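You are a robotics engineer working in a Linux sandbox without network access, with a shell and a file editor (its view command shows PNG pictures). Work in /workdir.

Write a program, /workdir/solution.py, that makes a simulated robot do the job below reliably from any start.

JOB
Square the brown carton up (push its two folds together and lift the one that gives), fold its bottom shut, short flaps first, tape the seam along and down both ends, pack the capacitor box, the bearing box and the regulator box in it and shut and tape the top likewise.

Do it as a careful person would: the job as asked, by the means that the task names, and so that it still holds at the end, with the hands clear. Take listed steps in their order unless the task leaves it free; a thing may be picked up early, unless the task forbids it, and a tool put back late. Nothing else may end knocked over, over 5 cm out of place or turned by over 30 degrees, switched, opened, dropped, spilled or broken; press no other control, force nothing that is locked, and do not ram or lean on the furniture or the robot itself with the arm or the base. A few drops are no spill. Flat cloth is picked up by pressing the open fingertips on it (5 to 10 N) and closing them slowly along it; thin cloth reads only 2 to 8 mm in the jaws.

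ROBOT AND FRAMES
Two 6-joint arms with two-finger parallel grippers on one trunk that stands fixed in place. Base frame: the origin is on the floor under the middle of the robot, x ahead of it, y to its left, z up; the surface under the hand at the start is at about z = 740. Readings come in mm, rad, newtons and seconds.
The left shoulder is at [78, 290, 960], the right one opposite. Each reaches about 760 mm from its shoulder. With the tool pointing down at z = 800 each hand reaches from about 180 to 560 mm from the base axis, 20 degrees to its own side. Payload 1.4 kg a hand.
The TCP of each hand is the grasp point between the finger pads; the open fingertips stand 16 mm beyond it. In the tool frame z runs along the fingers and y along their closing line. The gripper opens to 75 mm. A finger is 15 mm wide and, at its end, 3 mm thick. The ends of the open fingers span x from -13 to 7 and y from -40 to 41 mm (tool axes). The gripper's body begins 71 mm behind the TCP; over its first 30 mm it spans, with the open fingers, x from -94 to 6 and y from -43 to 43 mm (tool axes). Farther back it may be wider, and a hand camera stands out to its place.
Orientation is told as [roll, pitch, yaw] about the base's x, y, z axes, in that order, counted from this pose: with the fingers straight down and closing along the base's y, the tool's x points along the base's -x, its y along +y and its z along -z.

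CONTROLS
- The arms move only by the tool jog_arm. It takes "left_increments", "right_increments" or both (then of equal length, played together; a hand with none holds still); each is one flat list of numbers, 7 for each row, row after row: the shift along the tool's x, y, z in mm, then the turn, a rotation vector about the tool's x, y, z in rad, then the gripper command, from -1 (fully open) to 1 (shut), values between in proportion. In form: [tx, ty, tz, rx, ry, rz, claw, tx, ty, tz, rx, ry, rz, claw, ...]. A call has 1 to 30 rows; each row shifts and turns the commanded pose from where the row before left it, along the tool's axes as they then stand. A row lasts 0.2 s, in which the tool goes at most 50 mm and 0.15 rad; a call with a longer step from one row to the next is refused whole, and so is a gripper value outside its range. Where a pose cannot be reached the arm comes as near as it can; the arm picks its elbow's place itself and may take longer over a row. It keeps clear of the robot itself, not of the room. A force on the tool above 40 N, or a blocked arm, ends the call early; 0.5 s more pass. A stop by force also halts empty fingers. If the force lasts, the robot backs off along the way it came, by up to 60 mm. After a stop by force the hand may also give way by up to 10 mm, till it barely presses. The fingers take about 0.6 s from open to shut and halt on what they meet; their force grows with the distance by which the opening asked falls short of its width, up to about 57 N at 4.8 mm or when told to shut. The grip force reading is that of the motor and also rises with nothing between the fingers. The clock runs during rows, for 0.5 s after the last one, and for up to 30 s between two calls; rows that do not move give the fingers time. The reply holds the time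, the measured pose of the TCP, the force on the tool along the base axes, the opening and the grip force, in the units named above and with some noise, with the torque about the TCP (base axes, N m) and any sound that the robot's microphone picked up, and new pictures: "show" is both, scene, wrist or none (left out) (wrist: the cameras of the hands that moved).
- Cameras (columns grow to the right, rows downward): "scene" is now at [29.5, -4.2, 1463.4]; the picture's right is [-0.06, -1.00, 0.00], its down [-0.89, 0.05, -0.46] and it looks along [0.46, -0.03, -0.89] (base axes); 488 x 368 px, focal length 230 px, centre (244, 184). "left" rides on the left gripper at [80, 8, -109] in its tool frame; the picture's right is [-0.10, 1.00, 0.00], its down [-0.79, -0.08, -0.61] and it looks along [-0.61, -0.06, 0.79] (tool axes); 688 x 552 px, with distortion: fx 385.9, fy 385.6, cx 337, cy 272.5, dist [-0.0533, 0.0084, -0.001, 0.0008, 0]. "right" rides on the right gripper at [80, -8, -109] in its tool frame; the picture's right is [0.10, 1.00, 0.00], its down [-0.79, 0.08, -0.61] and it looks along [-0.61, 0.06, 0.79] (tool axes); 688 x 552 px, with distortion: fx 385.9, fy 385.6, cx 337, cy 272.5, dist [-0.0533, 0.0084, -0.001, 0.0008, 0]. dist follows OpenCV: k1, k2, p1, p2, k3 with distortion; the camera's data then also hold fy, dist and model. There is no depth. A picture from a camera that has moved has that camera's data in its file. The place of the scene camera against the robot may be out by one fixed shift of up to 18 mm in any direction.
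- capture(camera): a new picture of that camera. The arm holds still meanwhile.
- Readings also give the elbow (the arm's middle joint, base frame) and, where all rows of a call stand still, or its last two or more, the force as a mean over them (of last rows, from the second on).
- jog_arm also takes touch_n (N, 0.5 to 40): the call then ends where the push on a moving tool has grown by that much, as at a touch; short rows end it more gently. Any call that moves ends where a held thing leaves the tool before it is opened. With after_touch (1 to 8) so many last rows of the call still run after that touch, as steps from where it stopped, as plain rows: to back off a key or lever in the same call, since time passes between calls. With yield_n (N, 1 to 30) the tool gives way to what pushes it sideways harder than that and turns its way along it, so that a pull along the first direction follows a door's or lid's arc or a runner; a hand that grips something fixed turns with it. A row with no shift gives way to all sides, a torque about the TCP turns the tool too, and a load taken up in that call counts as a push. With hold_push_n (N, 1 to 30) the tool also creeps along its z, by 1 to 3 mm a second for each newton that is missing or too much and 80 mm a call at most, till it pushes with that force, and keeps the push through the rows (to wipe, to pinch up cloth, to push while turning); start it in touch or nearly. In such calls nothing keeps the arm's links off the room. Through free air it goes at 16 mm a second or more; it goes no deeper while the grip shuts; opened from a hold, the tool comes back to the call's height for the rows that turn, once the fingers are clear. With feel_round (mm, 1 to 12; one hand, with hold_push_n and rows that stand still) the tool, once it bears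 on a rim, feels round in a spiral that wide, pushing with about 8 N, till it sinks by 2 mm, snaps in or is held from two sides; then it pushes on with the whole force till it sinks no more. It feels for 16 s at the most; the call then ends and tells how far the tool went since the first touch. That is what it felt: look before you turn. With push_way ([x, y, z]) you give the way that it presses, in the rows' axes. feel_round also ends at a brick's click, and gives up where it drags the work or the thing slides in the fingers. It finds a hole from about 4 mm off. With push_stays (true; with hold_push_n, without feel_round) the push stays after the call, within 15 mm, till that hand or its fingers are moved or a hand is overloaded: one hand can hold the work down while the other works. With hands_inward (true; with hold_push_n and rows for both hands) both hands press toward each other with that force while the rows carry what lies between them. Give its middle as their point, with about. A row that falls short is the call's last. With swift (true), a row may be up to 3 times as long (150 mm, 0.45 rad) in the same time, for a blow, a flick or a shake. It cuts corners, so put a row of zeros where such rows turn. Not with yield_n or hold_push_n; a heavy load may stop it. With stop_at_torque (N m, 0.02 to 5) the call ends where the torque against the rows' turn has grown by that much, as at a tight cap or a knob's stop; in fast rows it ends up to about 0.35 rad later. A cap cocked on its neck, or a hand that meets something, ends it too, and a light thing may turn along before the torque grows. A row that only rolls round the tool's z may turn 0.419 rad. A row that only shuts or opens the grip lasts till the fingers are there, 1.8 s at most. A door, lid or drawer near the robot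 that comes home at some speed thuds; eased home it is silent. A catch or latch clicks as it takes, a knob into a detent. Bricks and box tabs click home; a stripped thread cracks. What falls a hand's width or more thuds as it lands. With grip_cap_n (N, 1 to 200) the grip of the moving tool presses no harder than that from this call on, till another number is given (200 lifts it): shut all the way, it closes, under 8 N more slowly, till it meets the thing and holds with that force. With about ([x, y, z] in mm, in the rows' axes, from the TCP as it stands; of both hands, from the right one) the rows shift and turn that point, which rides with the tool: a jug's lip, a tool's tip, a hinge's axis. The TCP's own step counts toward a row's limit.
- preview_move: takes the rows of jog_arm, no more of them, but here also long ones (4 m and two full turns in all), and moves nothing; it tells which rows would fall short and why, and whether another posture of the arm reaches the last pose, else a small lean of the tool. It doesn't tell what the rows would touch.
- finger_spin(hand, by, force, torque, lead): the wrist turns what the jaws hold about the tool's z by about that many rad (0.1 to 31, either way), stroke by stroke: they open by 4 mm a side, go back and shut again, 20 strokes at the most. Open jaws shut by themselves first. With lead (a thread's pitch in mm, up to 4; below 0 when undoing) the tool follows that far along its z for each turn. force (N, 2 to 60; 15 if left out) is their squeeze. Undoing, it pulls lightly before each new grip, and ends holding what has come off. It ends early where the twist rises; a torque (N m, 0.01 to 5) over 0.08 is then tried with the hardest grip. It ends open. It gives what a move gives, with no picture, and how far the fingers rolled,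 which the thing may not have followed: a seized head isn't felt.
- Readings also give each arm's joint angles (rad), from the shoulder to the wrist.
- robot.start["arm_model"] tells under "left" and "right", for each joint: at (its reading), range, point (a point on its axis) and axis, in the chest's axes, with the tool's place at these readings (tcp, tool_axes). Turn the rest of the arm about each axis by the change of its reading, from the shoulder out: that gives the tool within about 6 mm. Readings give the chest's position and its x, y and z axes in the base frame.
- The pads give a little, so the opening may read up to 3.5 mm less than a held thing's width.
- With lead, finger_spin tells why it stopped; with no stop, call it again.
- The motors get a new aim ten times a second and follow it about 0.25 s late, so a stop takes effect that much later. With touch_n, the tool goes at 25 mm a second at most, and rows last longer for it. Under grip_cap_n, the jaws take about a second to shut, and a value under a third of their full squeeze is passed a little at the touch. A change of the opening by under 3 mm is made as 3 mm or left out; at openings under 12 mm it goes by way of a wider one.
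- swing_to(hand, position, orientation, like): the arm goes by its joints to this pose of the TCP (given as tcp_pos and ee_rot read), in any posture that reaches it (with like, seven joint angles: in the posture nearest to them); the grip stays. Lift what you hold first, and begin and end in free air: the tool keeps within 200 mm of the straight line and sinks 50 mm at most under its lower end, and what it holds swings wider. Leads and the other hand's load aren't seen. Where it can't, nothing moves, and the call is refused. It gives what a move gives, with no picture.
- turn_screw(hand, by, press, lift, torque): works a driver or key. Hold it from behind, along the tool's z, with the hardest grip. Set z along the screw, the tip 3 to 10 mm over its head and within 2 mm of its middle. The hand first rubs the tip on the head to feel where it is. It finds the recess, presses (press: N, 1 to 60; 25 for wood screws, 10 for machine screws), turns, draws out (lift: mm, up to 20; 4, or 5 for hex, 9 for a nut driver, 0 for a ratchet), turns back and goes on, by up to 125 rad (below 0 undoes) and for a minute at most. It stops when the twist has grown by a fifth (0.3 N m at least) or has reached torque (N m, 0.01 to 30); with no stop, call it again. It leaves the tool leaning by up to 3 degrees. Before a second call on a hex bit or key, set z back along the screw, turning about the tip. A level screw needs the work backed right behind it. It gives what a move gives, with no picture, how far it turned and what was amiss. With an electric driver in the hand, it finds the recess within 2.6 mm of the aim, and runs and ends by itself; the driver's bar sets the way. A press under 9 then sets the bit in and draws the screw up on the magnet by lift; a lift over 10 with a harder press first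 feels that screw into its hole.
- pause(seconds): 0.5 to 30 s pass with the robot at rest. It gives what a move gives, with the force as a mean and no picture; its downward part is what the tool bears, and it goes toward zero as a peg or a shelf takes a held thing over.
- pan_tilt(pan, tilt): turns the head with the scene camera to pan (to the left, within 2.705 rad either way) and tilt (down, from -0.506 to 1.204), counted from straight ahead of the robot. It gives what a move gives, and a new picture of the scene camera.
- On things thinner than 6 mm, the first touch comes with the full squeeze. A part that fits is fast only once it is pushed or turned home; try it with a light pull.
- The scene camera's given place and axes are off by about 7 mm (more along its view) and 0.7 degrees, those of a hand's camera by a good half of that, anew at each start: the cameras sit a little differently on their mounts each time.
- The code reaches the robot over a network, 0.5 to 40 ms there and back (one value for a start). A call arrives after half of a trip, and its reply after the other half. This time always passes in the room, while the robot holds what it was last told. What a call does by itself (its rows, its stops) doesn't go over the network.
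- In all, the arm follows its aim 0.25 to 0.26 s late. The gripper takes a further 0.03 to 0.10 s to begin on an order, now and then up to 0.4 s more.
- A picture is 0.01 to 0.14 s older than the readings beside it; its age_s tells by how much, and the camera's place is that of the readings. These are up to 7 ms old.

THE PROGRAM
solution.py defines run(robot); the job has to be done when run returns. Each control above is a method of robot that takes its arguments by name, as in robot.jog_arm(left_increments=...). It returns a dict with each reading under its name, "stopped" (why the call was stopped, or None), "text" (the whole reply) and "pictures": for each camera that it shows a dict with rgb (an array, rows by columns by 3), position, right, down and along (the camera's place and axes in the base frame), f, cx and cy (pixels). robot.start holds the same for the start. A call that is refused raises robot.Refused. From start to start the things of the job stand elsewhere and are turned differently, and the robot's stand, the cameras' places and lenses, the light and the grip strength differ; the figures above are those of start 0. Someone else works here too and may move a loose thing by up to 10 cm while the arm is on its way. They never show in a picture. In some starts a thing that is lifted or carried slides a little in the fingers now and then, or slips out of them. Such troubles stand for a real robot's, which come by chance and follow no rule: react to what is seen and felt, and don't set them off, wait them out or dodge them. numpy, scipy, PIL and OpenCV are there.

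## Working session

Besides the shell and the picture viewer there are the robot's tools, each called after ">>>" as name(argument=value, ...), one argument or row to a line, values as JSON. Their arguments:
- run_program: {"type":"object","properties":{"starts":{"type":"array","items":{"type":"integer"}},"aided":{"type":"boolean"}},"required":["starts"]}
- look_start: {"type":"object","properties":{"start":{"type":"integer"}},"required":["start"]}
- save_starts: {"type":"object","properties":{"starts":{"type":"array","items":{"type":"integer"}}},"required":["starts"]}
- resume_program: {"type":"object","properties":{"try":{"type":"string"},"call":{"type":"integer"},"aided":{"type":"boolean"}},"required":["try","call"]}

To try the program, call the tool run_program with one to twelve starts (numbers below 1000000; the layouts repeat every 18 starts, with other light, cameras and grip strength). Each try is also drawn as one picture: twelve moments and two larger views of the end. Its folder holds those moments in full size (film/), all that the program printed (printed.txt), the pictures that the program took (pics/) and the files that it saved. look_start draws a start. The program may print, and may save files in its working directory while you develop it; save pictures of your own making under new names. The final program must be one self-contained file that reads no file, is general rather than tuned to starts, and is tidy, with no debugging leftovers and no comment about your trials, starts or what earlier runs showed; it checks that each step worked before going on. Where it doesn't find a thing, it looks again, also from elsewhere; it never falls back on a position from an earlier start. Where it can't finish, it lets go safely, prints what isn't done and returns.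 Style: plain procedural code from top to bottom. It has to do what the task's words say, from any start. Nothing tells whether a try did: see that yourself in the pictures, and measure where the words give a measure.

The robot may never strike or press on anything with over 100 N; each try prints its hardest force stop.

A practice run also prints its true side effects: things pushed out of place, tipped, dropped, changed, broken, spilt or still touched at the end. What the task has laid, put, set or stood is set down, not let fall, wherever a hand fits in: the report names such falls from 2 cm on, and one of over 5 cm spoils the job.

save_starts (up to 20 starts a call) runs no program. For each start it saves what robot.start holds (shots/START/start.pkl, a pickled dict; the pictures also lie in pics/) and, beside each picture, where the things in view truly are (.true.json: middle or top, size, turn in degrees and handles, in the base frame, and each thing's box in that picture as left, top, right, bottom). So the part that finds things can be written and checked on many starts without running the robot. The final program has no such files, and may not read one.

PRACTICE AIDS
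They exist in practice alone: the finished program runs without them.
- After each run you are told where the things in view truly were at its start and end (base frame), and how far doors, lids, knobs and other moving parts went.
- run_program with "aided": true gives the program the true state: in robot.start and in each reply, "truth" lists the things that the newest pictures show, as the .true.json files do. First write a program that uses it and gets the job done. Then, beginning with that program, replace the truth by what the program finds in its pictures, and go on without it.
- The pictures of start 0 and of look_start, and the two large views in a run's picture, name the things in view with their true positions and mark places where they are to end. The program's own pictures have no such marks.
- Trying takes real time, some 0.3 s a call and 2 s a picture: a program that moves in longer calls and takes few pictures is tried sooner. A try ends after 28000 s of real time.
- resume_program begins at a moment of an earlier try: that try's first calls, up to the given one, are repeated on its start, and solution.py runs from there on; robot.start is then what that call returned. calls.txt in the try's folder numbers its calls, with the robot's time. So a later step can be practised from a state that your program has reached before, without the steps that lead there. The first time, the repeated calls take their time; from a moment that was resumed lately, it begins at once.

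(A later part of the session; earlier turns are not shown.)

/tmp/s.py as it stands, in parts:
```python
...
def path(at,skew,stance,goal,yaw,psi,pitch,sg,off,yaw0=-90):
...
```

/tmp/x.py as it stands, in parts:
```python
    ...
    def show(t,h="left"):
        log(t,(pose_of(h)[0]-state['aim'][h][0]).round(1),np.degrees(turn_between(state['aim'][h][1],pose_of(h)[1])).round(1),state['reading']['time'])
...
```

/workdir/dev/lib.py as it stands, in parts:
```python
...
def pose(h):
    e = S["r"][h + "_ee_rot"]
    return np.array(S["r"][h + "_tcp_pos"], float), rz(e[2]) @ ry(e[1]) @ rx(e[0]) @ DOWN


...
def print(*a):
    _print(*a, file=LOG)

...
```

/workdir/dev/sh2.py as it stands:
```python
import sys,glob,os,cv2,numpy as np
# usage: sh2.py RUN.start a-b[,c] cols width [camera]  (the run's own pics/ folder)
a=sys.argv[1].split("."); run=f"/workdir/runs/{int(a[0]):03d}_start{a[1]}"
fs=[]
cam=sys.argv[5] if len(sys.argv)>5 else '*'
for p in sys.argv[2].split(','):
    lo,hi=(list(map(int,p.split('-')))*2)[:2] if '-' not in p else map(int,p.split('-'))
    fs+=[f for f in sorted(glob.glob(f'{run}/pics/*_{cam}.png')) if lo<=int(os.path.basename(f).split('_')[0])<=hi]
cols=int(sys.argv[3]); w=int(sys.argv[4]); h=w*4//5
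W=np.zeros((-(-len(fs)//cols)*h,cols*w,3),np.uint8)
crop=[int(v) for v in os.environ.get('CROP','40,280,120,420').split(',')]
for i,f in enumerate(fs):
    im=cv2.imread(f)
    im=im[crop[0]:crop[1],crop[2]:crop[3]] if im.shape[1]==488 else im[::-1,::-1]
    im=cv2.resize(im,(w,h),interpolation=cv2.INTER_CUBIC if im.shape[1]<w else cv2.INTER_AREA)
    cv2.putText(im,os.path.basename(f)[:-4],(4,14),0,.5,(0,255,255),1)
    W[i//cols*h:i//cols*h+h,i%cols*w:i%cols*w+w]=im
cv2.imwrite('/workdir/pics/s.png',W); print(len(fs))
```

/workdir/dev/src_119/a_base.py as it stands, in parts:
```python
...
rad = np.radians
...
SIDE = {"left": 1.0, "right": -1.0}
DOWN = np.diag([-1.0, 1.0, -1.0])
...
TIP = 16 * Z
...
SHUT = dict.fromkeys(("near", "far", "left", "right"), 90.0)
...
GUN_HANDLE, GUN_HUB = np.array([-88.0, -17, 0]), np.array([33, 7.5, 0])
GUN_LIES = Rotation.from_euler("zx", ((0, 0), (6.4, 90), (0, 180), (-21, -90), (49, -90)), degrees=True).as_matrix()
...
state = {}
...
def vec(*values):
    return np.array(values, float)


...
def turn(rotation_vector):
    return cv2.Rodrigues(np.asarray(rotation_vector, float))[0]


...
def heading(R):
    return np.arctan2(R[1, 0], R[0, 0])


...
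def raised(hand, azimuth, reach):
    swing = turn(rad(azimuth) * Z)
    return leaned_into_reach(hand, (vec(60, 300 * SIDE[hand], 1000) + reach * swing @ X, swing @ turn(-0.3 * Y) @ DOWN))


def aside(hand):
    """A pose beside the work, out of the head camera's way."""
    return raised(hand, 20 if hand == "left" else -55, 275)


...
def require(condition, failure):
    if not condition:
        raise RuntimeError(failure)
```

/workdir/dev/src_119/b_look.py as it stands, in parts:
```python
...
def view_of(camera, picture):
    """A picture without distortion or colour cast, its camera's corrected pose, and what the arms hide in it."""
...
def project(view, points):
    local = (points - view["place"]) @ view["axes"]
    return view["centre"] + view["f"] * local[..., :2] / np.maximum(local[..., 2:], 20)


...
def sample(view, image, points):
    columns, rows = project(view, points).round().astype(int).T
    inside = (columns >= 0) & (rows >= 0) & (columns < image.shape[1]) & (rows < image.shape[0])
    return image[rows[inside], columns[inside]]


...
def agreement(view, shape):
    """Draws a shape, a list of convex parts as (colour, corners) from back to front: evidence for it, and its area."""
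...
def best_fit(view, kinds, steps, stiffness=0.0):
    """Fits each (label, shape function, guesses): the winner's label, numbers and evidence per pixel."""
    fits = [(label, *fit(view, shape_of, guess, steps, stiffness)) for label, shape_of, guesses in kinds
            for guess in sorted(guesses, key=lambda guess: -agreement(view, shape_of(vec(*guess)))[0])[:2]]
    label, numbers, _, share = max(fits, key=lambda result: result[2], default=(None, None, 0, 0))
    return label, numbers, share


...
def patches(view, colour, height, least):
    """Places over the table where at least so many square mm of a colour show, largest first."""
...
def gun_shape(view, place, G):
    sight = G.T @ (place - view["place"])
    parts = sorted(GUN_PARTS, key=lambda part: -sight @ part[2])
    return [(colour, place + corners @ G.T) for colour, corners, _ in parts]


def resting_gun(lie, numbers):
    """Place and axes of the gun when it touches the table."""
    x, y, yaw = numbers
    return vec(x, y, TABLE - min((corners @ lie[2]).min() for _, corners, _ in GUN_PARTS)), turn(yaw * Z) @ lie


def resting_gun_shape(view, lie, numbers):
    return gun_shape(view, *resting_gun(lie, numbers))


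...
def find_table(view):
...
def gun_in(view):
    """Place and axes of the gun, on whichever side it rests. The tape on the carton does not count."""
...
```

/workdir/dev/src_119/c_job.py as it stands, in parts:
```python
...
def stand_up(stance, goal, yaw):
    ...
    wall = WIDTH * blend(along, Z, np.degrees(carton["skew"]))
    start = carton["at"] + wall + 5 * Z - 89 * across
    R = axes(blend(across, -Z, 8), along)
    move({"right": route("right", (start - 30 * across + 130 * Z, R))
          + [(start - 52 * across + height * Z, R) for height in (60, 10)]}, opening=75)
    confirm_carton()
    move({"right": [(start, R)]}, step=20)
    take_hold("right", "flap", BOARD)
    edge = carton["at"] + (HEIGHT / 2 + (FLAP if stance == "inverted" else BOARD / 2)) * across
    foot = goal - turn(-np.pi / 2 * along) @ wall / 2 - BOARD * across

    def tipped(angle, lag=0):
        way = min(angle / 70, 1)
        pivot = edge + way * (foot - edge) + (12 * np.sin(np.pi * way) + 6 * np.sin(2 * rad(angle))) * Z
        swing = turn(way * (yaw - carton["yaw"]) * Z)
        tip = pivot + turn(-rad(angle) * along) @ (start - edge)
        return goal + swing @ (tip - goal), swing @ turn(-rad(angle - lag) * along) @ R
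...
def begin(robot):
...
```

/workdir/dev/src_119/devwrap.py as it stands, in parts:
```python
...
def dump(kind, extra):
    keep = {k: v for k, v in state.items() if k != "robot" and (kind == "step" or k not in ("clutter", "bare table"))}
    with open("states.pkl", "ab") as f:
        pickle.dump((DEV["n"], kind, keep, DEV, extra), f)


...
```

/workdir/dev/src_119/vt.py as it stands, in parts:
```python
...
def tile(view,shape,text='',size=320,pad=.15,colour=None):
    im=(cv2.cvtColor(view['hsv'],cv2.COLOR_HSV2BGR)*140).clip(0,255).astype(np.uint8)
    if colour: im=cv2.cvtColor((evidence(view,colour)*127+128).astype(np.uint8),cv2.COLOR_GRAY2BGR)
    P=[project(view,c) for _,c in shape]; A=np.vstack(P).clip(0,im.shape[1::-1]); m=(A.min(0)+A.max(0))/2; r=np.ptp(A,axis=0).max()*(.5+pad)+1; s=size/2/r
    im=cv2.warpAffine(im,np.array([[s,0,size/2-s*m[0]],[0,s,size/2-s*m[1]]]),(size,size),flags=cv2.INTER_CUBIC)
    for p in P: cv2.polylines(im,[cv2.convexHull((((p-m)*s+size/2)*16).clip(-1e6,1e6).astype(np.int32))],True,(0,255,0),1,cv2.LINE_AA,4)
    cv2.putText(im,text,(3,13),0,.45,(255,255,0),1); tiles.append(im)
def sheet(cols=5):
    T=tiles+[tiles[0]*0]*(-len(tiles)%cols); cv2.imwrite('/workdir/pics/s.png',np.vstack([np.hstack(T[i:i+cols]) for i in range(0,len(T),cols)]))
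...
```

View /workdir/pics/s.png

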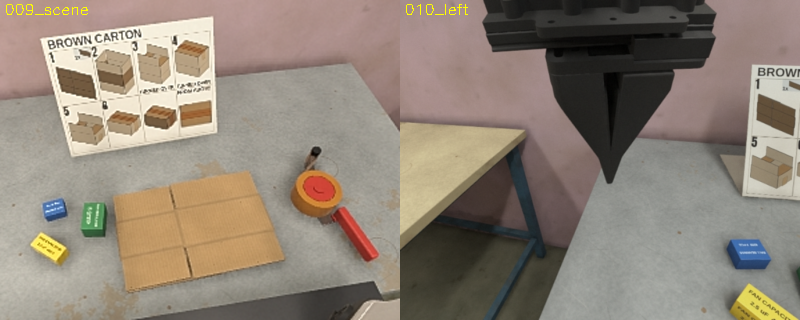

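```bash
cd /workdir; ls dev/*.py | tr '\n' ' '; cat src/vt.py; sed -n 1,200p src/devwrap.py | head -120
```

```text
dev/a2.py dev/a3.py dev/b.py dev/coll.py dev/drop.py dev/dry.py dev/e1.py dev/e10.py dev/e11.py dev/e12.py dev/e13.py dev/e14.py dev/e15.py dev/e16.py dev/e17.py dev/e18.py dev/e19.py dev/e2.py dev/e20.py dev/e21.py dev/e22.py dev/e23.py dev/e24.py dev/e25.py dev/e3.py dev/e4.py dev/e5.py dev/e6.py dev/e7.py dev/e8.py dev/e9.py dev/g.py dev/kin.py dev/lib.py dev/lib0.py dev/s1.py dev/s2.py dev/s3.py dev/sh2.py dev/sheet.py dev/st.py dev/steps.py dev/t1.py dev/util.py import os; 
exec(open('/workdir/src/util.py').read()); DEV['quiet']=1
def pics(run,cams=('scene',)):
    W={}
    for k,kind,extra in states(run):
        if kind in('capture','pan_tilt'):
            for c,p in extra.items():
                if c in cams:
                    p=dict(p,rgb=cv2.imread(f'{rundir(run)}/c{k:04d}_{c}.png')[:,:,::-1].copy())
                    if int(str(run).split('.')[0])<73:
                        state['white']=W; state['mounts']=MOUNTS; state['handled']=set()
                        if 't' not in W:
                            state['bare table']=vec(*itertools.product(range(280, 570, 10), range(-620, 330, 10), [TABLE]))
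                            if c=='scene': find_table(view_of(c,p)); W['t']=state['table']
                        state['table']=W.get('t')
                    if 'carton' in state:
                        state['carton'].setdefault('floor',state['carton'].get('taped',False))
                        if state['carton']['stance']=='flat': state['carton']['stance']='lying'
                    yield k,c,p
MOUNTS={}
tiles=[]
def tile(view,shape,text='',size=320,pad=.15,colour=None):
    im=(cv2.cvtColor(view['hsv'],cv2.COLOR_HSV2BGR)*140).clip(0,255).astype(np.uint8)
    if colour: im=cv2.cvtColor((evidence(view,colour)*127+128).astype(np.uint8),cv2.COLOR_GRAY2BGR)
    P=[project(view,c) for _,c in shape]; A=np.vstack(P).clip(0,im.shape[1::-1]); m=(A.min(0)+A.max(0))/2; r=np.ptp(A,axis=0).max()*(.5+pad)+1; s=size/2/r
    im=cv2.warpAffine(im,np.array([[s,0,size/2-s*m[0]],[0,s,size/2-s*m[1]]]),(size,size),flags=cv2.INTER_CUBIC)
    for p in P: cv2.polylines(im,[cv2.convexHull((((p-m)*s+size/2)*16).clip(-1e6,1e6).astype(np.int32))],True,(0,255,0),1,cv2.LINE_AA,4)
    cv2.putText(im,text,(3,13),0,.45,(255,255,0),1); tiles.append(im)
def sheet(cols=5):
    T=tiles+[tiles[0]*0]*(-len(tiles)%cols); cv2.imwrite('/workdir/pics/s.png',np.vstack([np.hstack(T[i:i+cols]) for i in range(0,len(T),cols)]))
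def mount_from_truth(run):
    MOUNTS.clear(); k,c,p=next(pics(run)); v=view_of(c,p); P=[];Q=[]
    for n in BOXES: t=DEV['all'][n]; P.append(vec(*t['centre'][:2],TABLE)); Q.append(project(v,box_in(v,n)[0]))
    t=DEV['all'].get('red tape gun')
    if t and gun_in(v): P.append(vec(*t['centre'])); Q.append(project(v,gun_in(v)[0]))
    sp=vec([9],[.008])
    def mis(u):
        s,t=sp*u.reshape(2,3); return np.r_[(project(dict(v,place=v['place']+v['axes']@s,axes=v['axes']@turn(t)),vec(*P))-Q).ravel(),u]
    MOUNTS['scene']=sp*least_squares(mis,np.zeros(6)).x.reshape(2,3)


import sys, pickle, time, os, traceback
np.set_printoptions(precision=1, suppress=True, linewidth=200)
DEV = {"n": 0, "truth": {}, "all": {}, "dry": False, "theta": np.pi / 2}
LOG = open("log.txt", "a", buffering=1) if "/runs/" in os.getcwd() else None


def log(*a):
    print(*a, file=LOG)


def take_truth(r):
    if "truth" in r:
        DEV["truth"] = {t["name"].replace("brown carton ", ""): t for t in r["truth"]}
        DEV["all"].update(DEV["truth"])


_ask = ask
def ask(control, **kw):
    r = _ask(control, **kw)
    DEV["n"] += 1
    take_truth(r)
    std = ('tcp_pos', 'ee_rot', '_ft_', 'finger_', 'joint angles', 'elbow', 'chest', 'head', 'time', 'joints allow', 'pictures', 'stops so far', 'mean force')
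    extra = [l for l in r["text"].split("\n") if not any(s in l.split(':')[0] for s in std) and l != 'heard: rip']
    if extra and control == "jog_arm":
        log("  ##", DEV["n"], extra)
    if not DEV["dry"]:
        for c, p in (r.get("pictures") or {}).items():
            cv2.imwrite(f"c{DEV['n']:04d}_{c}.png", p["rgb"][:, :, ::-1])
        dump(control, {c: {k: v for k, v in p.items() if k != 'rgb'} for c, p in (r.get("pictures") or {}).items()})
    return r


def dump(kind, extra):
    keep = {k: v for k, v in state.items() if k != "robot" and (kind == "step" or k not in ("clutter", "bare table"))}
    with open("states.pkl", "ab") as f:
        pickle.dump((DEV["n"], kind, keep, DEV, extra), f)


def true_walls(theta):
    d = vec(np.cos(theta), 0, np.sin(theta)); n = vec(np.sin(theta), 0, -np.cos(theta))
    return {"front": (-75 * d, X, -Z, 110, 50.3), "back": (75 * d, X, Z, 110, 50.3), "left": (-110 * X, d, -n, 75, 46.8), "right": (110 * X, d, n, 75, 46.8)}


def true_carton(T=None):
    T = T or DEV["truth"]
    for k in ("left wall", "right wall", "back wall"):
        if k in T:
            DEV["theta"] = rad(T[k]["now"] if k != "back wall" else 180 - T[k]["now"])
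    th = DEV["theta"]
    A, B = [], []
    for k, (m, a, n, hl, hh) in true_walls(th).items():
        t = T.get("brown carton" if k == "front" else k + " wall")
        if t:
            A.append(m + 1.75 * n); B.append(t["centre"])
            if "axis" in t:
                A.append(m + 1.75 * n - 100 * Y); B.append(vec(*t["centre"]) + 100 * vec(*t["axis"]))
        for e, s in (("top", 1), ("bottom", -1)):
            t = T.get(f"{k} {e} flap")
            if t:
                p = m + 1.75 * n + s * hh * Y
                A.append(p); B.append(t["pivot"])
                A.append(p + 100 * np.cross(s * Y, -n)); B.append(vec(*t["pivot"]) + 100 * vec(*t["axis"]))
                A.append(p + 38.4 * (s * Y * np.cos(rad(t["now"])) - n * np.sin(rad(t["now"])))); B.append(t["centre"])
    if len(A) < 3:
        return None
    A, B = np.array(A), np.array(B, float)
    R = Rotation.align_vectors(B - B.mean(0), A - A.mean(0))[0].as_matrix()
    return B.mean(0) - R @ A.mean(0), R, th


def true_state(T=None):
    cc = true_carton(T)
    if cc is None:
        return {}
    c, C, th = cc
    if C[2, 2] > .7:
        c = c + C @ true_walls(th)["front"][0]
    elif C[2, 2] < -.7:
        c = c + C @ true_walls(th)["back"][0]; th = np.pi - th
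    elif C[2, 1] > .7:
        th = np.pi - th
    return dict(at=vec(*c[:2], TABLE), yaw=np.arctan2(C[1, 0], C[0, 0]), skew=th)


def true_gun():
    t = DEV["truth"].get("red tape gun")
    if not t or DEV["dry"]:
        return None
    p, R = pose_of("right"); G = R @ GUN_GRASP[1].T
    a, b = unit(G @ vec(93.5, 17, 0)), unit(vec(*t["centre"]) - t["handles"][0])
    return vec(*t["centre"]), turn(np.cross(a, b)) @ G


def wrap(name, after):
    f = globals()[name]
    def g(*a, **k):
        r = f(*a, **k)
        if not DEV["dry"] and DEV["truth"]:
            try: after(r, *a, **k)
            except Exception as e: log("  (log failed)", name, repr(e))
        return r
    globals()[name] = g


def _carton(r, view, *st, **k):
    T = true_state()
    if not r or not T: return log("  v carton", DEV["n"], r and "no truth")
    e = np.r_[(r["at"] - T["at"])[:2], np.degrees([r["yaw"] - T["yaw"], r["skew"] - T["skew"]])]
    if np.hypot(*e[:2]) > 12 or abs(e[2]) > 3.5 or abs(e[3]) > 8: log("  v carton", DEV["n"], e.round())


def _box(r, view, name, floor=0):
    t = DEV["truth"].get(name)
    if not r: return log("  v", name, DEV["n"], "unseen")
    if t:
        e = np.r_[(r[0] - t["centre"])[:2], np.degrees(wrapped(r[1] - rad(t["yaw"]), np.pi))]
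        DEV["was"] = vec(*t["centre"])
        if np.hypot(*e[:2]) > 14 or abs(e[2]) > 9 or tuple(r[2]) != BOXES[name]: log("  v", name, DEV["n"], "f%.0f" % view["f"], e.round(), r[2])
```

```bash
cd /workdir; python3 dev/sh2.py 119.130 387-424,462 4 340
```

```text
9
```

View /workdir/pics/s.png

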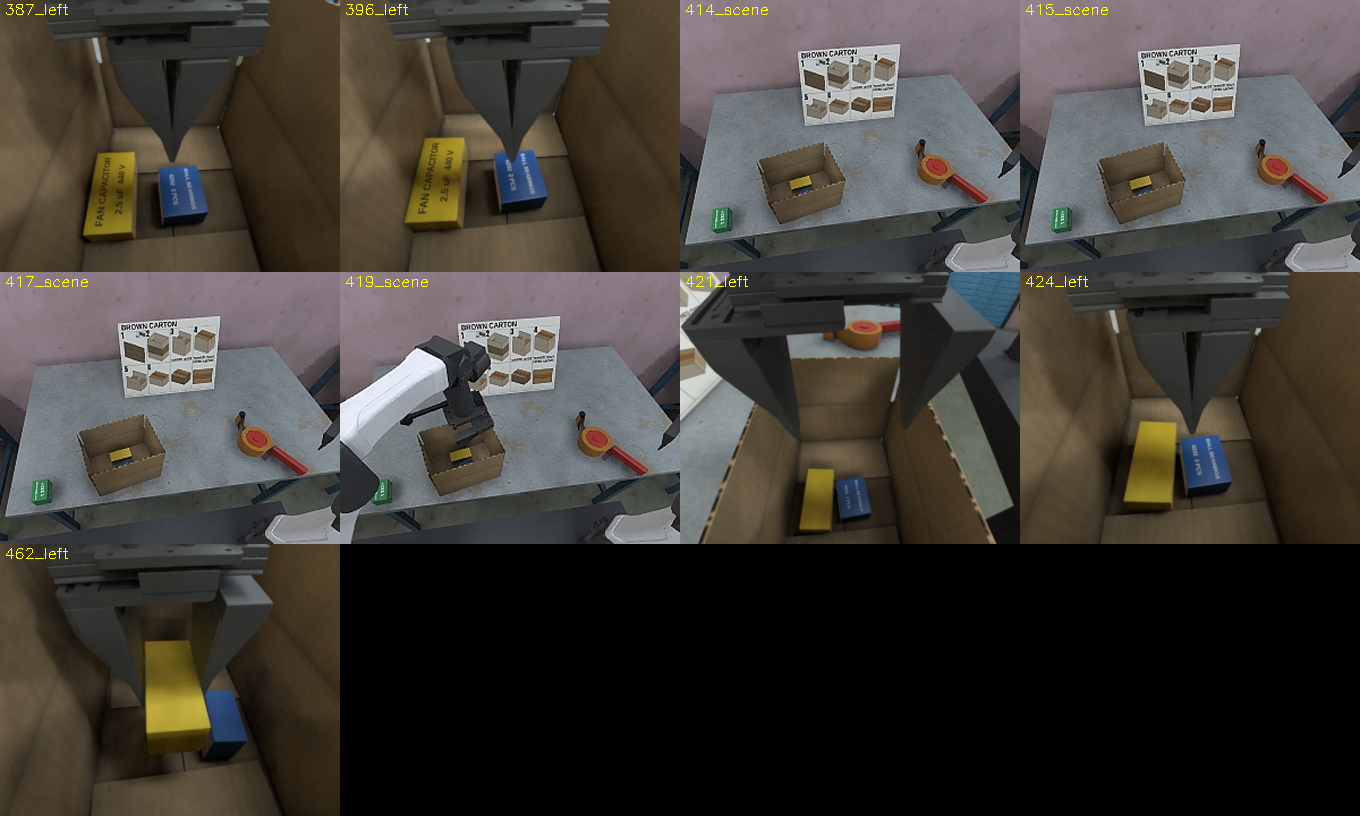

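```bash
cd /workdir; cat src/util.py; cat dev/drop.py; sed -n 120,200p src/devwrap.py; cat > src/ft.py <<'E'
# offline harness for pictures of final (note-less) runs
exec(open('/workdir/src/vt.py').read())
import json
def picture(run,k,cam='scene'):
    a=run.split('.'); b=f'/workdir/runs/{int(a[0]):03d}_start{a[1]}/pics/{k:03d}_{cam}'
    p={n:(np.array(v) if isinstance(v,list) else v) for n,v in json.load(open(b+'.json')).items()}
    p['rgb']=cv2.imread(b+'.png')[:,:,::-1].copy(); return p
def at_pose(hand,pose,gap=75):
    state['reading'].update({hand+'_tcp_pos':pose[0]-pose[1]@TIP,hand+'_ee_rot':Rotation.from_matrix(pose[1]@DOWN).as_euler('xyz'),hand+'_finger_gap':gap})
def fresh():
    class R: start={h+k:v for h in SIDE for k,v in (('_tcp_pos',vec(300,0,1000)),('_ee_rot',vec(0,0,0)))}
    _begin(R) if '_begin' in globals() else begin(R)
    for h in SIDE: at_pose(h,aside(h))
E
cat > /tmp/t.py <<'E'
exec(open('/workdir/src/ft.py').read())
T=[]
for run in ('119.124','119.127'):
    fresh(); view_of('scene',picture(run,3)); v=view_of('scene',picture(run,9)); find_table(v)
    print(state['white'],len(state['bare table']),state['table'].reshape(-1,2).tolist())
    im=(v['rgb'][:,:,::-1]*140).clip(0,255).astype(np.uint8).copy()
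    for p in project(v,state['bare table']): cv2.circle(im,p.astype(int),1,(0,255,0),-1)
    T.append(im[100:560,130:900])
cv2.imwrite('/workdir/pics/s.png',np.hstack(T))
E
python3 /tmp/t.py
```

```text
import glob,pickle,sys,os
for _f in ('a_base.py',os.environ.get('LOOK','b_look.py'),'c_job.py','devwrap.py'): exec(compile(open('/workdir/src/'+_f).read(),'/workdir/src/'+_f,'exec'))
def rundir(n):
    a=str(n).split("."); return sorted(glob.glob(f"/workdir/runs/{int(a[0]):03d}_start"+(a[1] if len(a)>1 else "*")))[-1]
def states(n):
    state.setdefault('maybe fallen',set())
    with open(rundir(n)+'/states.pkl','rb') as f:
        while True:
            try: k,kind,s,d,extra=pickle.load(f)
            except EOFError: return
            state.update(s); DEV.update(d); yield k,kind,extra
def gun_truth():
    t=DEV['all']['red tape gun']; return [t['centre'],t['yaw'],t['tilt'],'' if 'red tape gun' in DEV['truth'] else 'old']
for _n in ('tip_gun','shift_gun','roll_gun_over'):
    wrap(_n,lambda r,*a,_n=_n: log('   ',DEV['n'],_n,*gun_truth()))
def drops():
    rng=np.random.default_rng(int(abs(DEV['all']['red tape gun']['centre'][0])))
    state['carton'].update(at=WORK_PLACE)
    try:
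      for i in range(N_DROPS):
        attempt(bring_gun,GUN_REST)
        global gun_rising
        full=gun_rising; k=rng.integers(5,13)
        gun_rising=lambda pose: full(pose)[:k]
        take_gun(); gun_rising=full
        grip('right',75); ask('pause',seconds=1); del state['gun in hand']; let_go()
        log(DEV['n'],'dropped at',k,*gun_truth())
      attempt(return_gun)
    except RuntimeError as e: raise ValueError(e)
STEPS=[STEPS[0],('drops',drops)]; N_DROPS=4
        if np.hypot(*e[:2]) > 14 or abs(e[2]) > 9 or tuple(r[2]) != BOXES[name]: log("  v", name, DEV["n"], "f%.0f" % view["f"], e.round(), r[2])


def _gun(r, view):
    t = DEV["truth"].get("red tape gun")
    if not r: return log("  v gun", DEV["n"], "unseen")
    if t:
        e = np.r_[r[0] - t["centre"], np.degrees(wrapped(heading(r[1]) - rad(t["yaw"])))]
        if np.linalg.norm(e[:3]) > 18 or abs(e[3]) > 7: log("  v gun", DEV["n"], "f%.0f" % view["f"], e.round(), r[1][2].round(1), t["centre"], t["yaw"], t.get("tilt"))


wrap("carton_in", _carton); wrap("box_in", _box); wrap("gun_in", _gun)


def note(*a):
    if not DEV["dry"] and a and str(a[0])[:2] in ("F ", "sp") and a[0] != "spread":
        return
    if DEV["dry"]:
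        return
    T = DEV["truth"]; cc = true_carton(); more = []
    if cc:
        c, C, th = cc
        brief = a and a[0] in ("roll", "offset", "tape")
        more = ["| w=%.0f" % np.degrees(th), " ".join(sorted("".join(w[0] for w in k.split()[1::-1]) + f"={t['now']:.0f}" for k, t in T.items() if "flap" in k and abs(t['now']) > 1.5 and not (C[2, 1] > .7 and 'bottom' in k and abs(t['now'] - 90) < 3))),
                c.round(), "yaw %.0f" % np.degrees(np.arctan2(C[1, 0], C[0, 0]))]
        if abs(C[2]).max() < .9995:
            more += ["tilt", np.degrees(np.arcsin(C[2].clip(-1, 1))).round()]
        for k in BOXES:
            if k in T and np.linalg.norm(T[k]["centre"] - c) < 100 and DEV["step"][:4] in ("pack", "fold", "retu") and a and a[0][0] != "F":
                more += [k[:3], (C.T @ (T[k]["centre"] - c)).round(), "%.0f/%.0f" % (np.degrees(wrapped(rad(T[k]["yaw"]) - np.arctan2(C[1, 0], C[0, 0]), np.pi)), T[k].get("tilt", 0))]
        if brief:
            more = [c[:2].round()]
        if a and a[0] in ("roll", "sighted"):
            B = np.array([C[:, 0], np.cross(Z, C[:, 0]), Z]); top = c + 52 * Z; g = true_gun()
            p, R = pose_of("right"); G = R @ state["gun in hand"][1].T
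            more += ["roller", (B @ (p + G @ (ROLLER - state["gun in hand"][0]) - top)).round(), "lean %.0f" % np.degrees(np.arctan2(G[:, 0] @ B[0], -G[2, 0]))]
            if g:
                more += ["true", (B @ (g[0] + g[1] @ ROLLER - top)).round()]
    if a and a[0] == "held" and T:
        more = [(T[a[1]]["centre"] - DEV["was"]).round()]
    if a and a[0] == "gun held" and T:
        g = true_gun(); more = [(g[1].T @ (pose_of("right")[0] - g[0]) - GUN_GRASP[0]).round()]
    log(" ", DEV["n"], *[round(x, 2) if isinstance(x, float) else x for x in a], *more)


def run(robot):
    begin(robot)
    take_truth(robot.start)
    first = 0
    if RESUME:
        found = []
        for folder, call in RESUME:
            with open(f"/workdir/runs/{folder}/states.pkl", "rb") as f:
                while True:
                    n, kind, s, d, extra = pickle.load(f)
                    if n > call:
                        found.append(best)
                        break
                    if kind == "step":
                        base, name = s, extra
                    best = (abs(s["reading"]["time"] - robot.start["time"]), dict(base, **s), d, name)
        _, s, d, extra = min(found, key=lambda x: x[0])
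        state.update(s); DEV.update(d, dry=DEV["dry"])
        first = [st[0] for st in STEPS].index(extra)
    t0 = time.time()
    try:
        for i in range(first, min(len(STEPS), first + COUNT) + 1):
            name = STEPS[i][0] if i < len(STEPS) else "end"
            DEV["step"] = name
            if not DEV["dry"]:
                dump("step", name)
            note("==", name, "t=%.0f real=%.0f" % (state["reading"]["time"], time.time() - t0))
            if i < min(len(STEPS), first + COUNT):
                attempt(*STEPS[i][1:])
    except Exception:
        log(" < ".join(f"{f.name}:{f.lineno}" for f in traceback.extract_tb(sys.exc_info()[2])[:0:-1]), repr(sys.exc_info()[1]))
        note("failed")
{'scene': array([191.1, 151. , 101.9], dtype=float32)} 955 [[530.0, -210.0], [510.0, 30.0], [500.0, 50.0], [380.0, 50.0], [270.0, 40.0], [260.0, 30.0], [260.0, -30.0], [280.0, -320.0], [450.0, -320.0], [530.0, -310.0]]
{'scene': array([172.8, 173.3, 171.7], dtype=float32)} 4729 [[710.0, 450.0], [420.0, 450.0], [230.0, 440.0], [220.0, -440.0], [220.0, -710.0], [250.0, -770.0], [280.0, -820.0], [310.0, -850.0], [480.0, -860.0], [690.0, -870.0], [710.0, -870.0]]
```

View /workdir/pics/s.png

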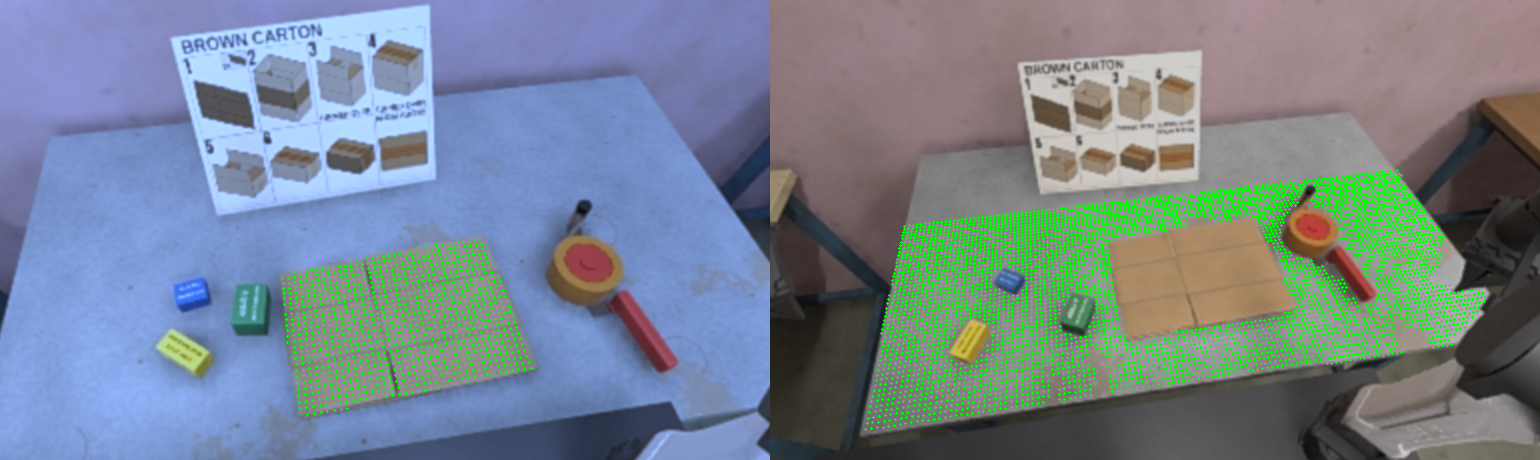

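```bash
cd /workdir/src; cp b_look.py /tmp/old_look.py; ./sub b_look.py <<'E'
        seen = sample(view, rgb, state["bare table"])[sample(view, view["hidden"], state["bare table"]) == 0]
        require(len(seen) > 8, f"the {camera} camera does not see the table")
        for _ in range(2):
            seen = seen[np.argsort(np.ptp(seen / np.median(seen, axis=0), axis=1))[:len(seen) * 2 // 3]]
        state["white"][camera] = np.median(seen, axis=0)
===>
        state["white"][camera] = table_colour(view, rgb)
=====
def view_of(camera, picture):
===>
def table_colour(view, rgb):
    """The common colour nearest to grey among the places where the bare table should show."""
    seen = 1 + sample(view, rgb, state["bare table"])[sample(view, view["hidden"], state["bare table"]) == 0]
    require(len(seen) > 8, "a camera does not see the table")
    colour = np.ones(3)
    for _ in range(4):
        colour = np.median(seen[np.argsort(np.ptp(np.log(seen / colour), axis=1))[:len(seen) * 4 // 9]], axis=0)
    return colour


def view_of(camera, picture):
E
cat > /tmp/t.py <<'E'
exec(open('/workdir/src/ft.py').read())
out={}
for d in sorted(glob.glob('/workdir/runs/*_start*')):
    b=os.path.basename(d); r,s=int(b[:3]),b.split('start')[1]
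    if r<95 or not all(os.path.exists(f'{d}/pics/{k}.png') for k in ('003_scene','009_scene','010_left','011_right')): continue
    if s in out: continue
    run=f'{r}.{s}'; fresh()
    try:
        view_of('scene',picture(run,3)); find_table(view_of('scene',picture(run,9)))
        for h in SIDE: at_pose(h,aside(h),0)
        view_of('left',picture(run,10,'left')); view_of('right',picture(run,11,'right'))
    except RuntimeError as e: print(run,e)
    out[s]=dict(state['white'],n=len(state['bare table']))
pickle.dump(out,open(sys.argv[1],'wb'))
E
python3 /tmp/t.py /tmp/new.pkl & LOOK=../../tmp/old_look.py python3 /tmp/t.py /tmp/old.pkl; wait
python3 - <<'E'
import pickle,numpy as np
a,b=pickle.load(open('/tmp/old.pkl','rb')),pickle.load(open('/tmp/new.pkl','rb'))
print(len(a))
for c in ('scene','left','right'):
    r=np.array([b[s][c]/a[s][c] for s in a if c in a[s] and s!='124']); ch=r/r[:,1:2]
    print(c,'bright',np.percentile(r[:,1],[0,10,50,90,100]).round(3),'chroma',ch.min(0).round(3),ch.max(0).round(3),'cast',np.max([np.ptp(np.log(b[s][c])) for s in b]).round(2))
print(b['124'], min(v['n'] for v in b.values()), min(b[s]['n']/a[s]['n'] for s in a))
E
```

```text
62
scene bright [0.991 1.007 1.018 1.028 1.043] chroma [0.993 1.    0.999] [1.002 1.    1.008] cast 0.23
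left bright [0.988 1.006 1.01  1.025 1.032] chroma [0.997 1.    0.996] [1.006 1.    1.006] cast 0.16
right bright [1.003 1.008 1.012 1.025 1.043] chroma [0.995 1.    0.996] [1.003 1.    1.005] cast 0.18Traceback (most recent call last):
  File "<stdin>", line 7, in <module>
KeyError: '124'
```

```bash
cd /workdir; cat > /tmp/t.py <<'E'
exec(open('/workdir/src/ft.py').read())
fresh(); view_of('scene',picture('119.124',3)); print(state['white'])
run='119.127'
fresh(); view_of('scene',picture(run,3)); find_table(view_of('scene',picture(run,9))); view_of('right',picture(run,11,'right'))
state['carton'].update(stance='inverted',at=vec(500,-200,740),yaw=rad(-30),skew=np.pi/2,flaps=SHUT)
for k,c in ((369,'scene'),(373,'scene'),(375,'scene'),(379,'right'),(389,'scene'),(394,'scene'),(398,'scene'),(402,'scene')):
    p=picture(run,k,c)
    at_pose('right',raised('right',0,420) if c=='right' else aside('right'),75 if k in (369,379,389) else 0)
    v=view_of(c,p); g=gun_in(v)
    print(k,[q.round() for q in patches(v,'red',800,900)],g and (g[0].round(),g[1][2].round(2),np.degrees(heading(g[1])).round(),np.divide(*agreement(v,gun_shape(v,*g))).round(2)))
    last=g or last
    tile(v,gun_shape(v,*last),f'{k} {bool(g)}',pad=.3 if g else 1.2)
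sheet(4)
E
python3 /tmp/t.py; python3 - <<'E'
import json
for k in (375,376,377): print(json.load(open(f'/workdir/runs/119_start127/pics/{k}_scene.json'))['along'])
E
```

```text
{'scene': array([162.3, 158.9, 149. ], dtype=float32)}
369 [array([ 529., -745.,  800.])] (array([ 444., -675.,  826.]), array([-0.8, -0.7,  0. ]), np.float64(-93.0), np.float64(0.35))
373 [array([ 386., -737.,  800.]), array([ 439., -702.,  800.])] None
375 [array([ 386., -737.,  800.]), array([ 439., -702.,  800.])] None
379 [array([ 405., -646.,  800.])] (array([ 385., -504.,  769.]), array([0., 0., 1.]), np.float64(102.0), np.float64(0.94))
389 [array([ 275., -575.,  800.]), array([ 387., -654.,  800.])] (array([ 351., -660.,  790.]), array([ 0.4, -0.9,  0. ]), np.float64(-41.0), np.float64(0.57))
394 [array([ 271., -585.,  800.])] (array([ 339., -678.,  790.]), array([ 0.4, -0.9,  0. ]), np.float64(-48.0), np.float64(0.59))
398 [array([ 252., -602.,  800.])] (array([ 295., -708.,  790.]), array([ 0.4, -0.9,  0. ]), np.float64(-65.0), np.float64(0.34))
402 [array([ 282., -586.,  800.])] (array([ 352., -676.,  790.]), array([ 0.4, -0.9,  0. ]), np.float64(-46.0), np.float64(0.62))
[0.5354, -0.0811, -0.8407]
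[0.5249, 0.1331, -0.8407]
[0.5249, 0.1331, -0.8407]
```

View /workdir/pics/s.png

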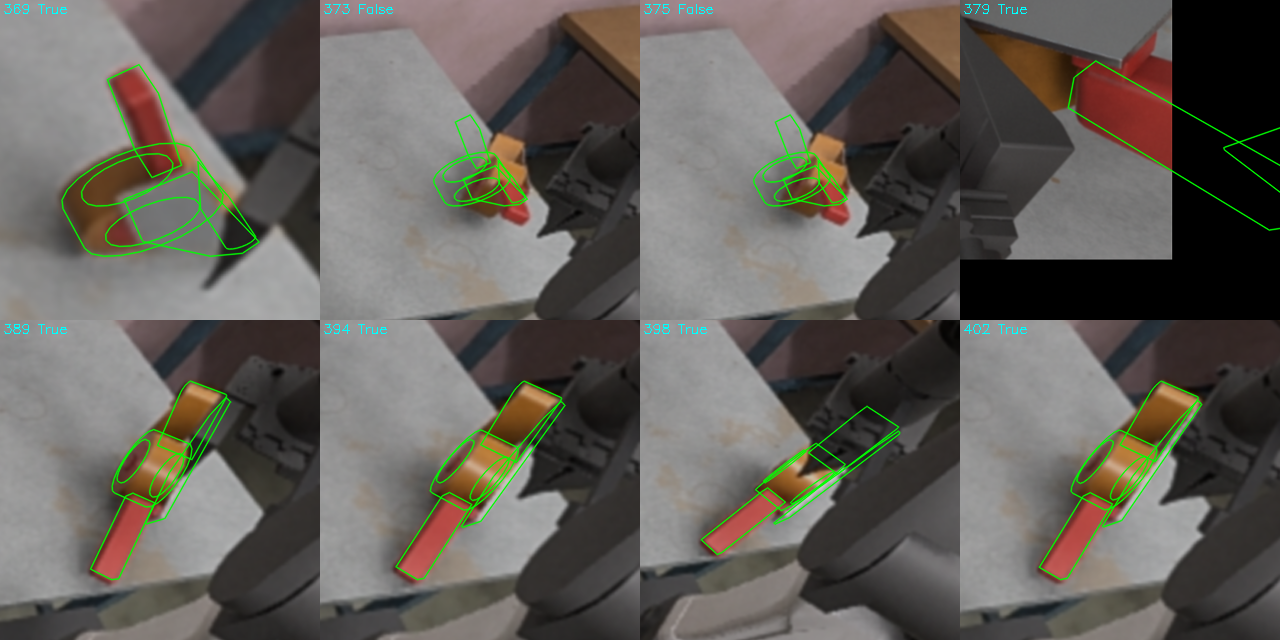

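```bash
cd /workdir; cat > /tmp/t.py <<'E'
exec(open('/workdir/src/ft.py').read())
run='119.127'
fresh(); view_of('scene',picture(run,3)); find_table(view_of('scene',picture(run,9)))
state['carton'].update(stance='inverted',at=vec(500,-200,740),yaw=rad(-30),skew=np.pi/2,flaps=SHUT)
at_pose('right',aside('right'),0)
view=view_of('scene',picture(run,373))
for lie in GUN_LIES:
    handle = resting_gun(lie, (0, 0, 0))[0] + lie @ GUN_HANDLE
    guesses = [(*(place - turn(yaw * Z) @ handle)[:2], yaw) for place in patches(view, "red", handle[2], 900) for yaw in rad(np.arange(-180, 180, 10))]
    _,n,s=best_fit(view,[(lie, partial(resting_gun_shape, view, lie), guesses)],(8,8,.1))
    print(len(guesses),n,s)
    if n is not None: sh=resting_gun_shape(view,lie,n); tile(view,sh,'%.2f'%s,size=240)
tile(view,sh,colour='red',size=240); tile(view,sh,colour='tape',size=240)
sheet(6)
E
python3 /tmp/t.py
```

```text
72 [ 343.9 -829.5   -2.5] -0.04398617750272053
72 [ 349.  -832.8   -2.5] -0.02524418881064967
72 [ 461.8 -840.3   -0.6] -0.01910608076304794
72 [ 332.9 -806.5   -2.6] -0.013674450275180066
36 [ 388.3 -683.    -1. ] -0.0132768003812614
```

View /workdir/pics/s.png

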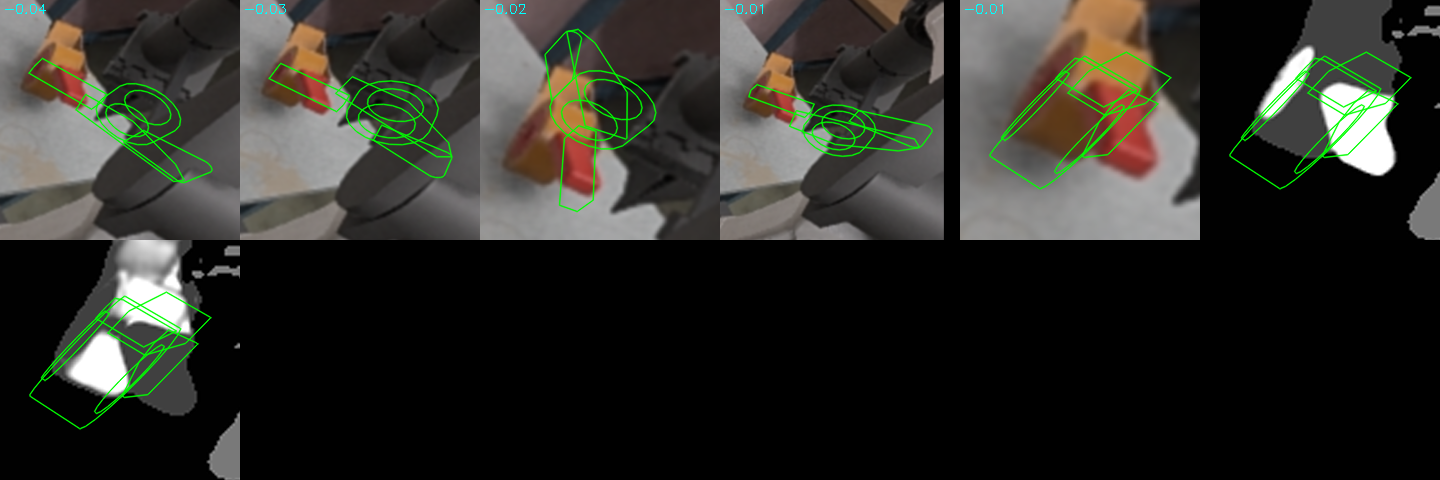

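```bash
cd /workdir; sed -i 's/^for lie in GUN_LIES:/for lie in Rotation.from_euler("zx",[(a,-90) for a in (-10,0,10,20,30,40)],degrees=True).as_matrix():/; s/^tile(view,sh,colour.*//' /tmp/t.py; python3 /tmp/t.py; grep -h "dropped at\|_gun \[" runs/*/log.txt | grep -o "\[.*" | awk '{print $3}' | sort | uniq -c | tr '\n' ' '
```

```text
72 [ 319.8 -789.5   -2.5] -0.029044656398704856
72 [ 324.  -786.    -2.3] -0.04535393642490491
72 [ 417.  -733.8   -0.6] 0.09163297462922489
72 [ 409.4 -719.3   -0.7] 0.3822097376150678
72 [ 402.2 -706.1   -0.8] 0.5456469799277504
72 [ 395.5 -692.5   -0.9] 0.37280301735888693
      1 767.0]      55 769.0]       6 771.0]       3 772.0]       2 773.0]      40 789.0]       7 827.0]       1 896.0] 
```

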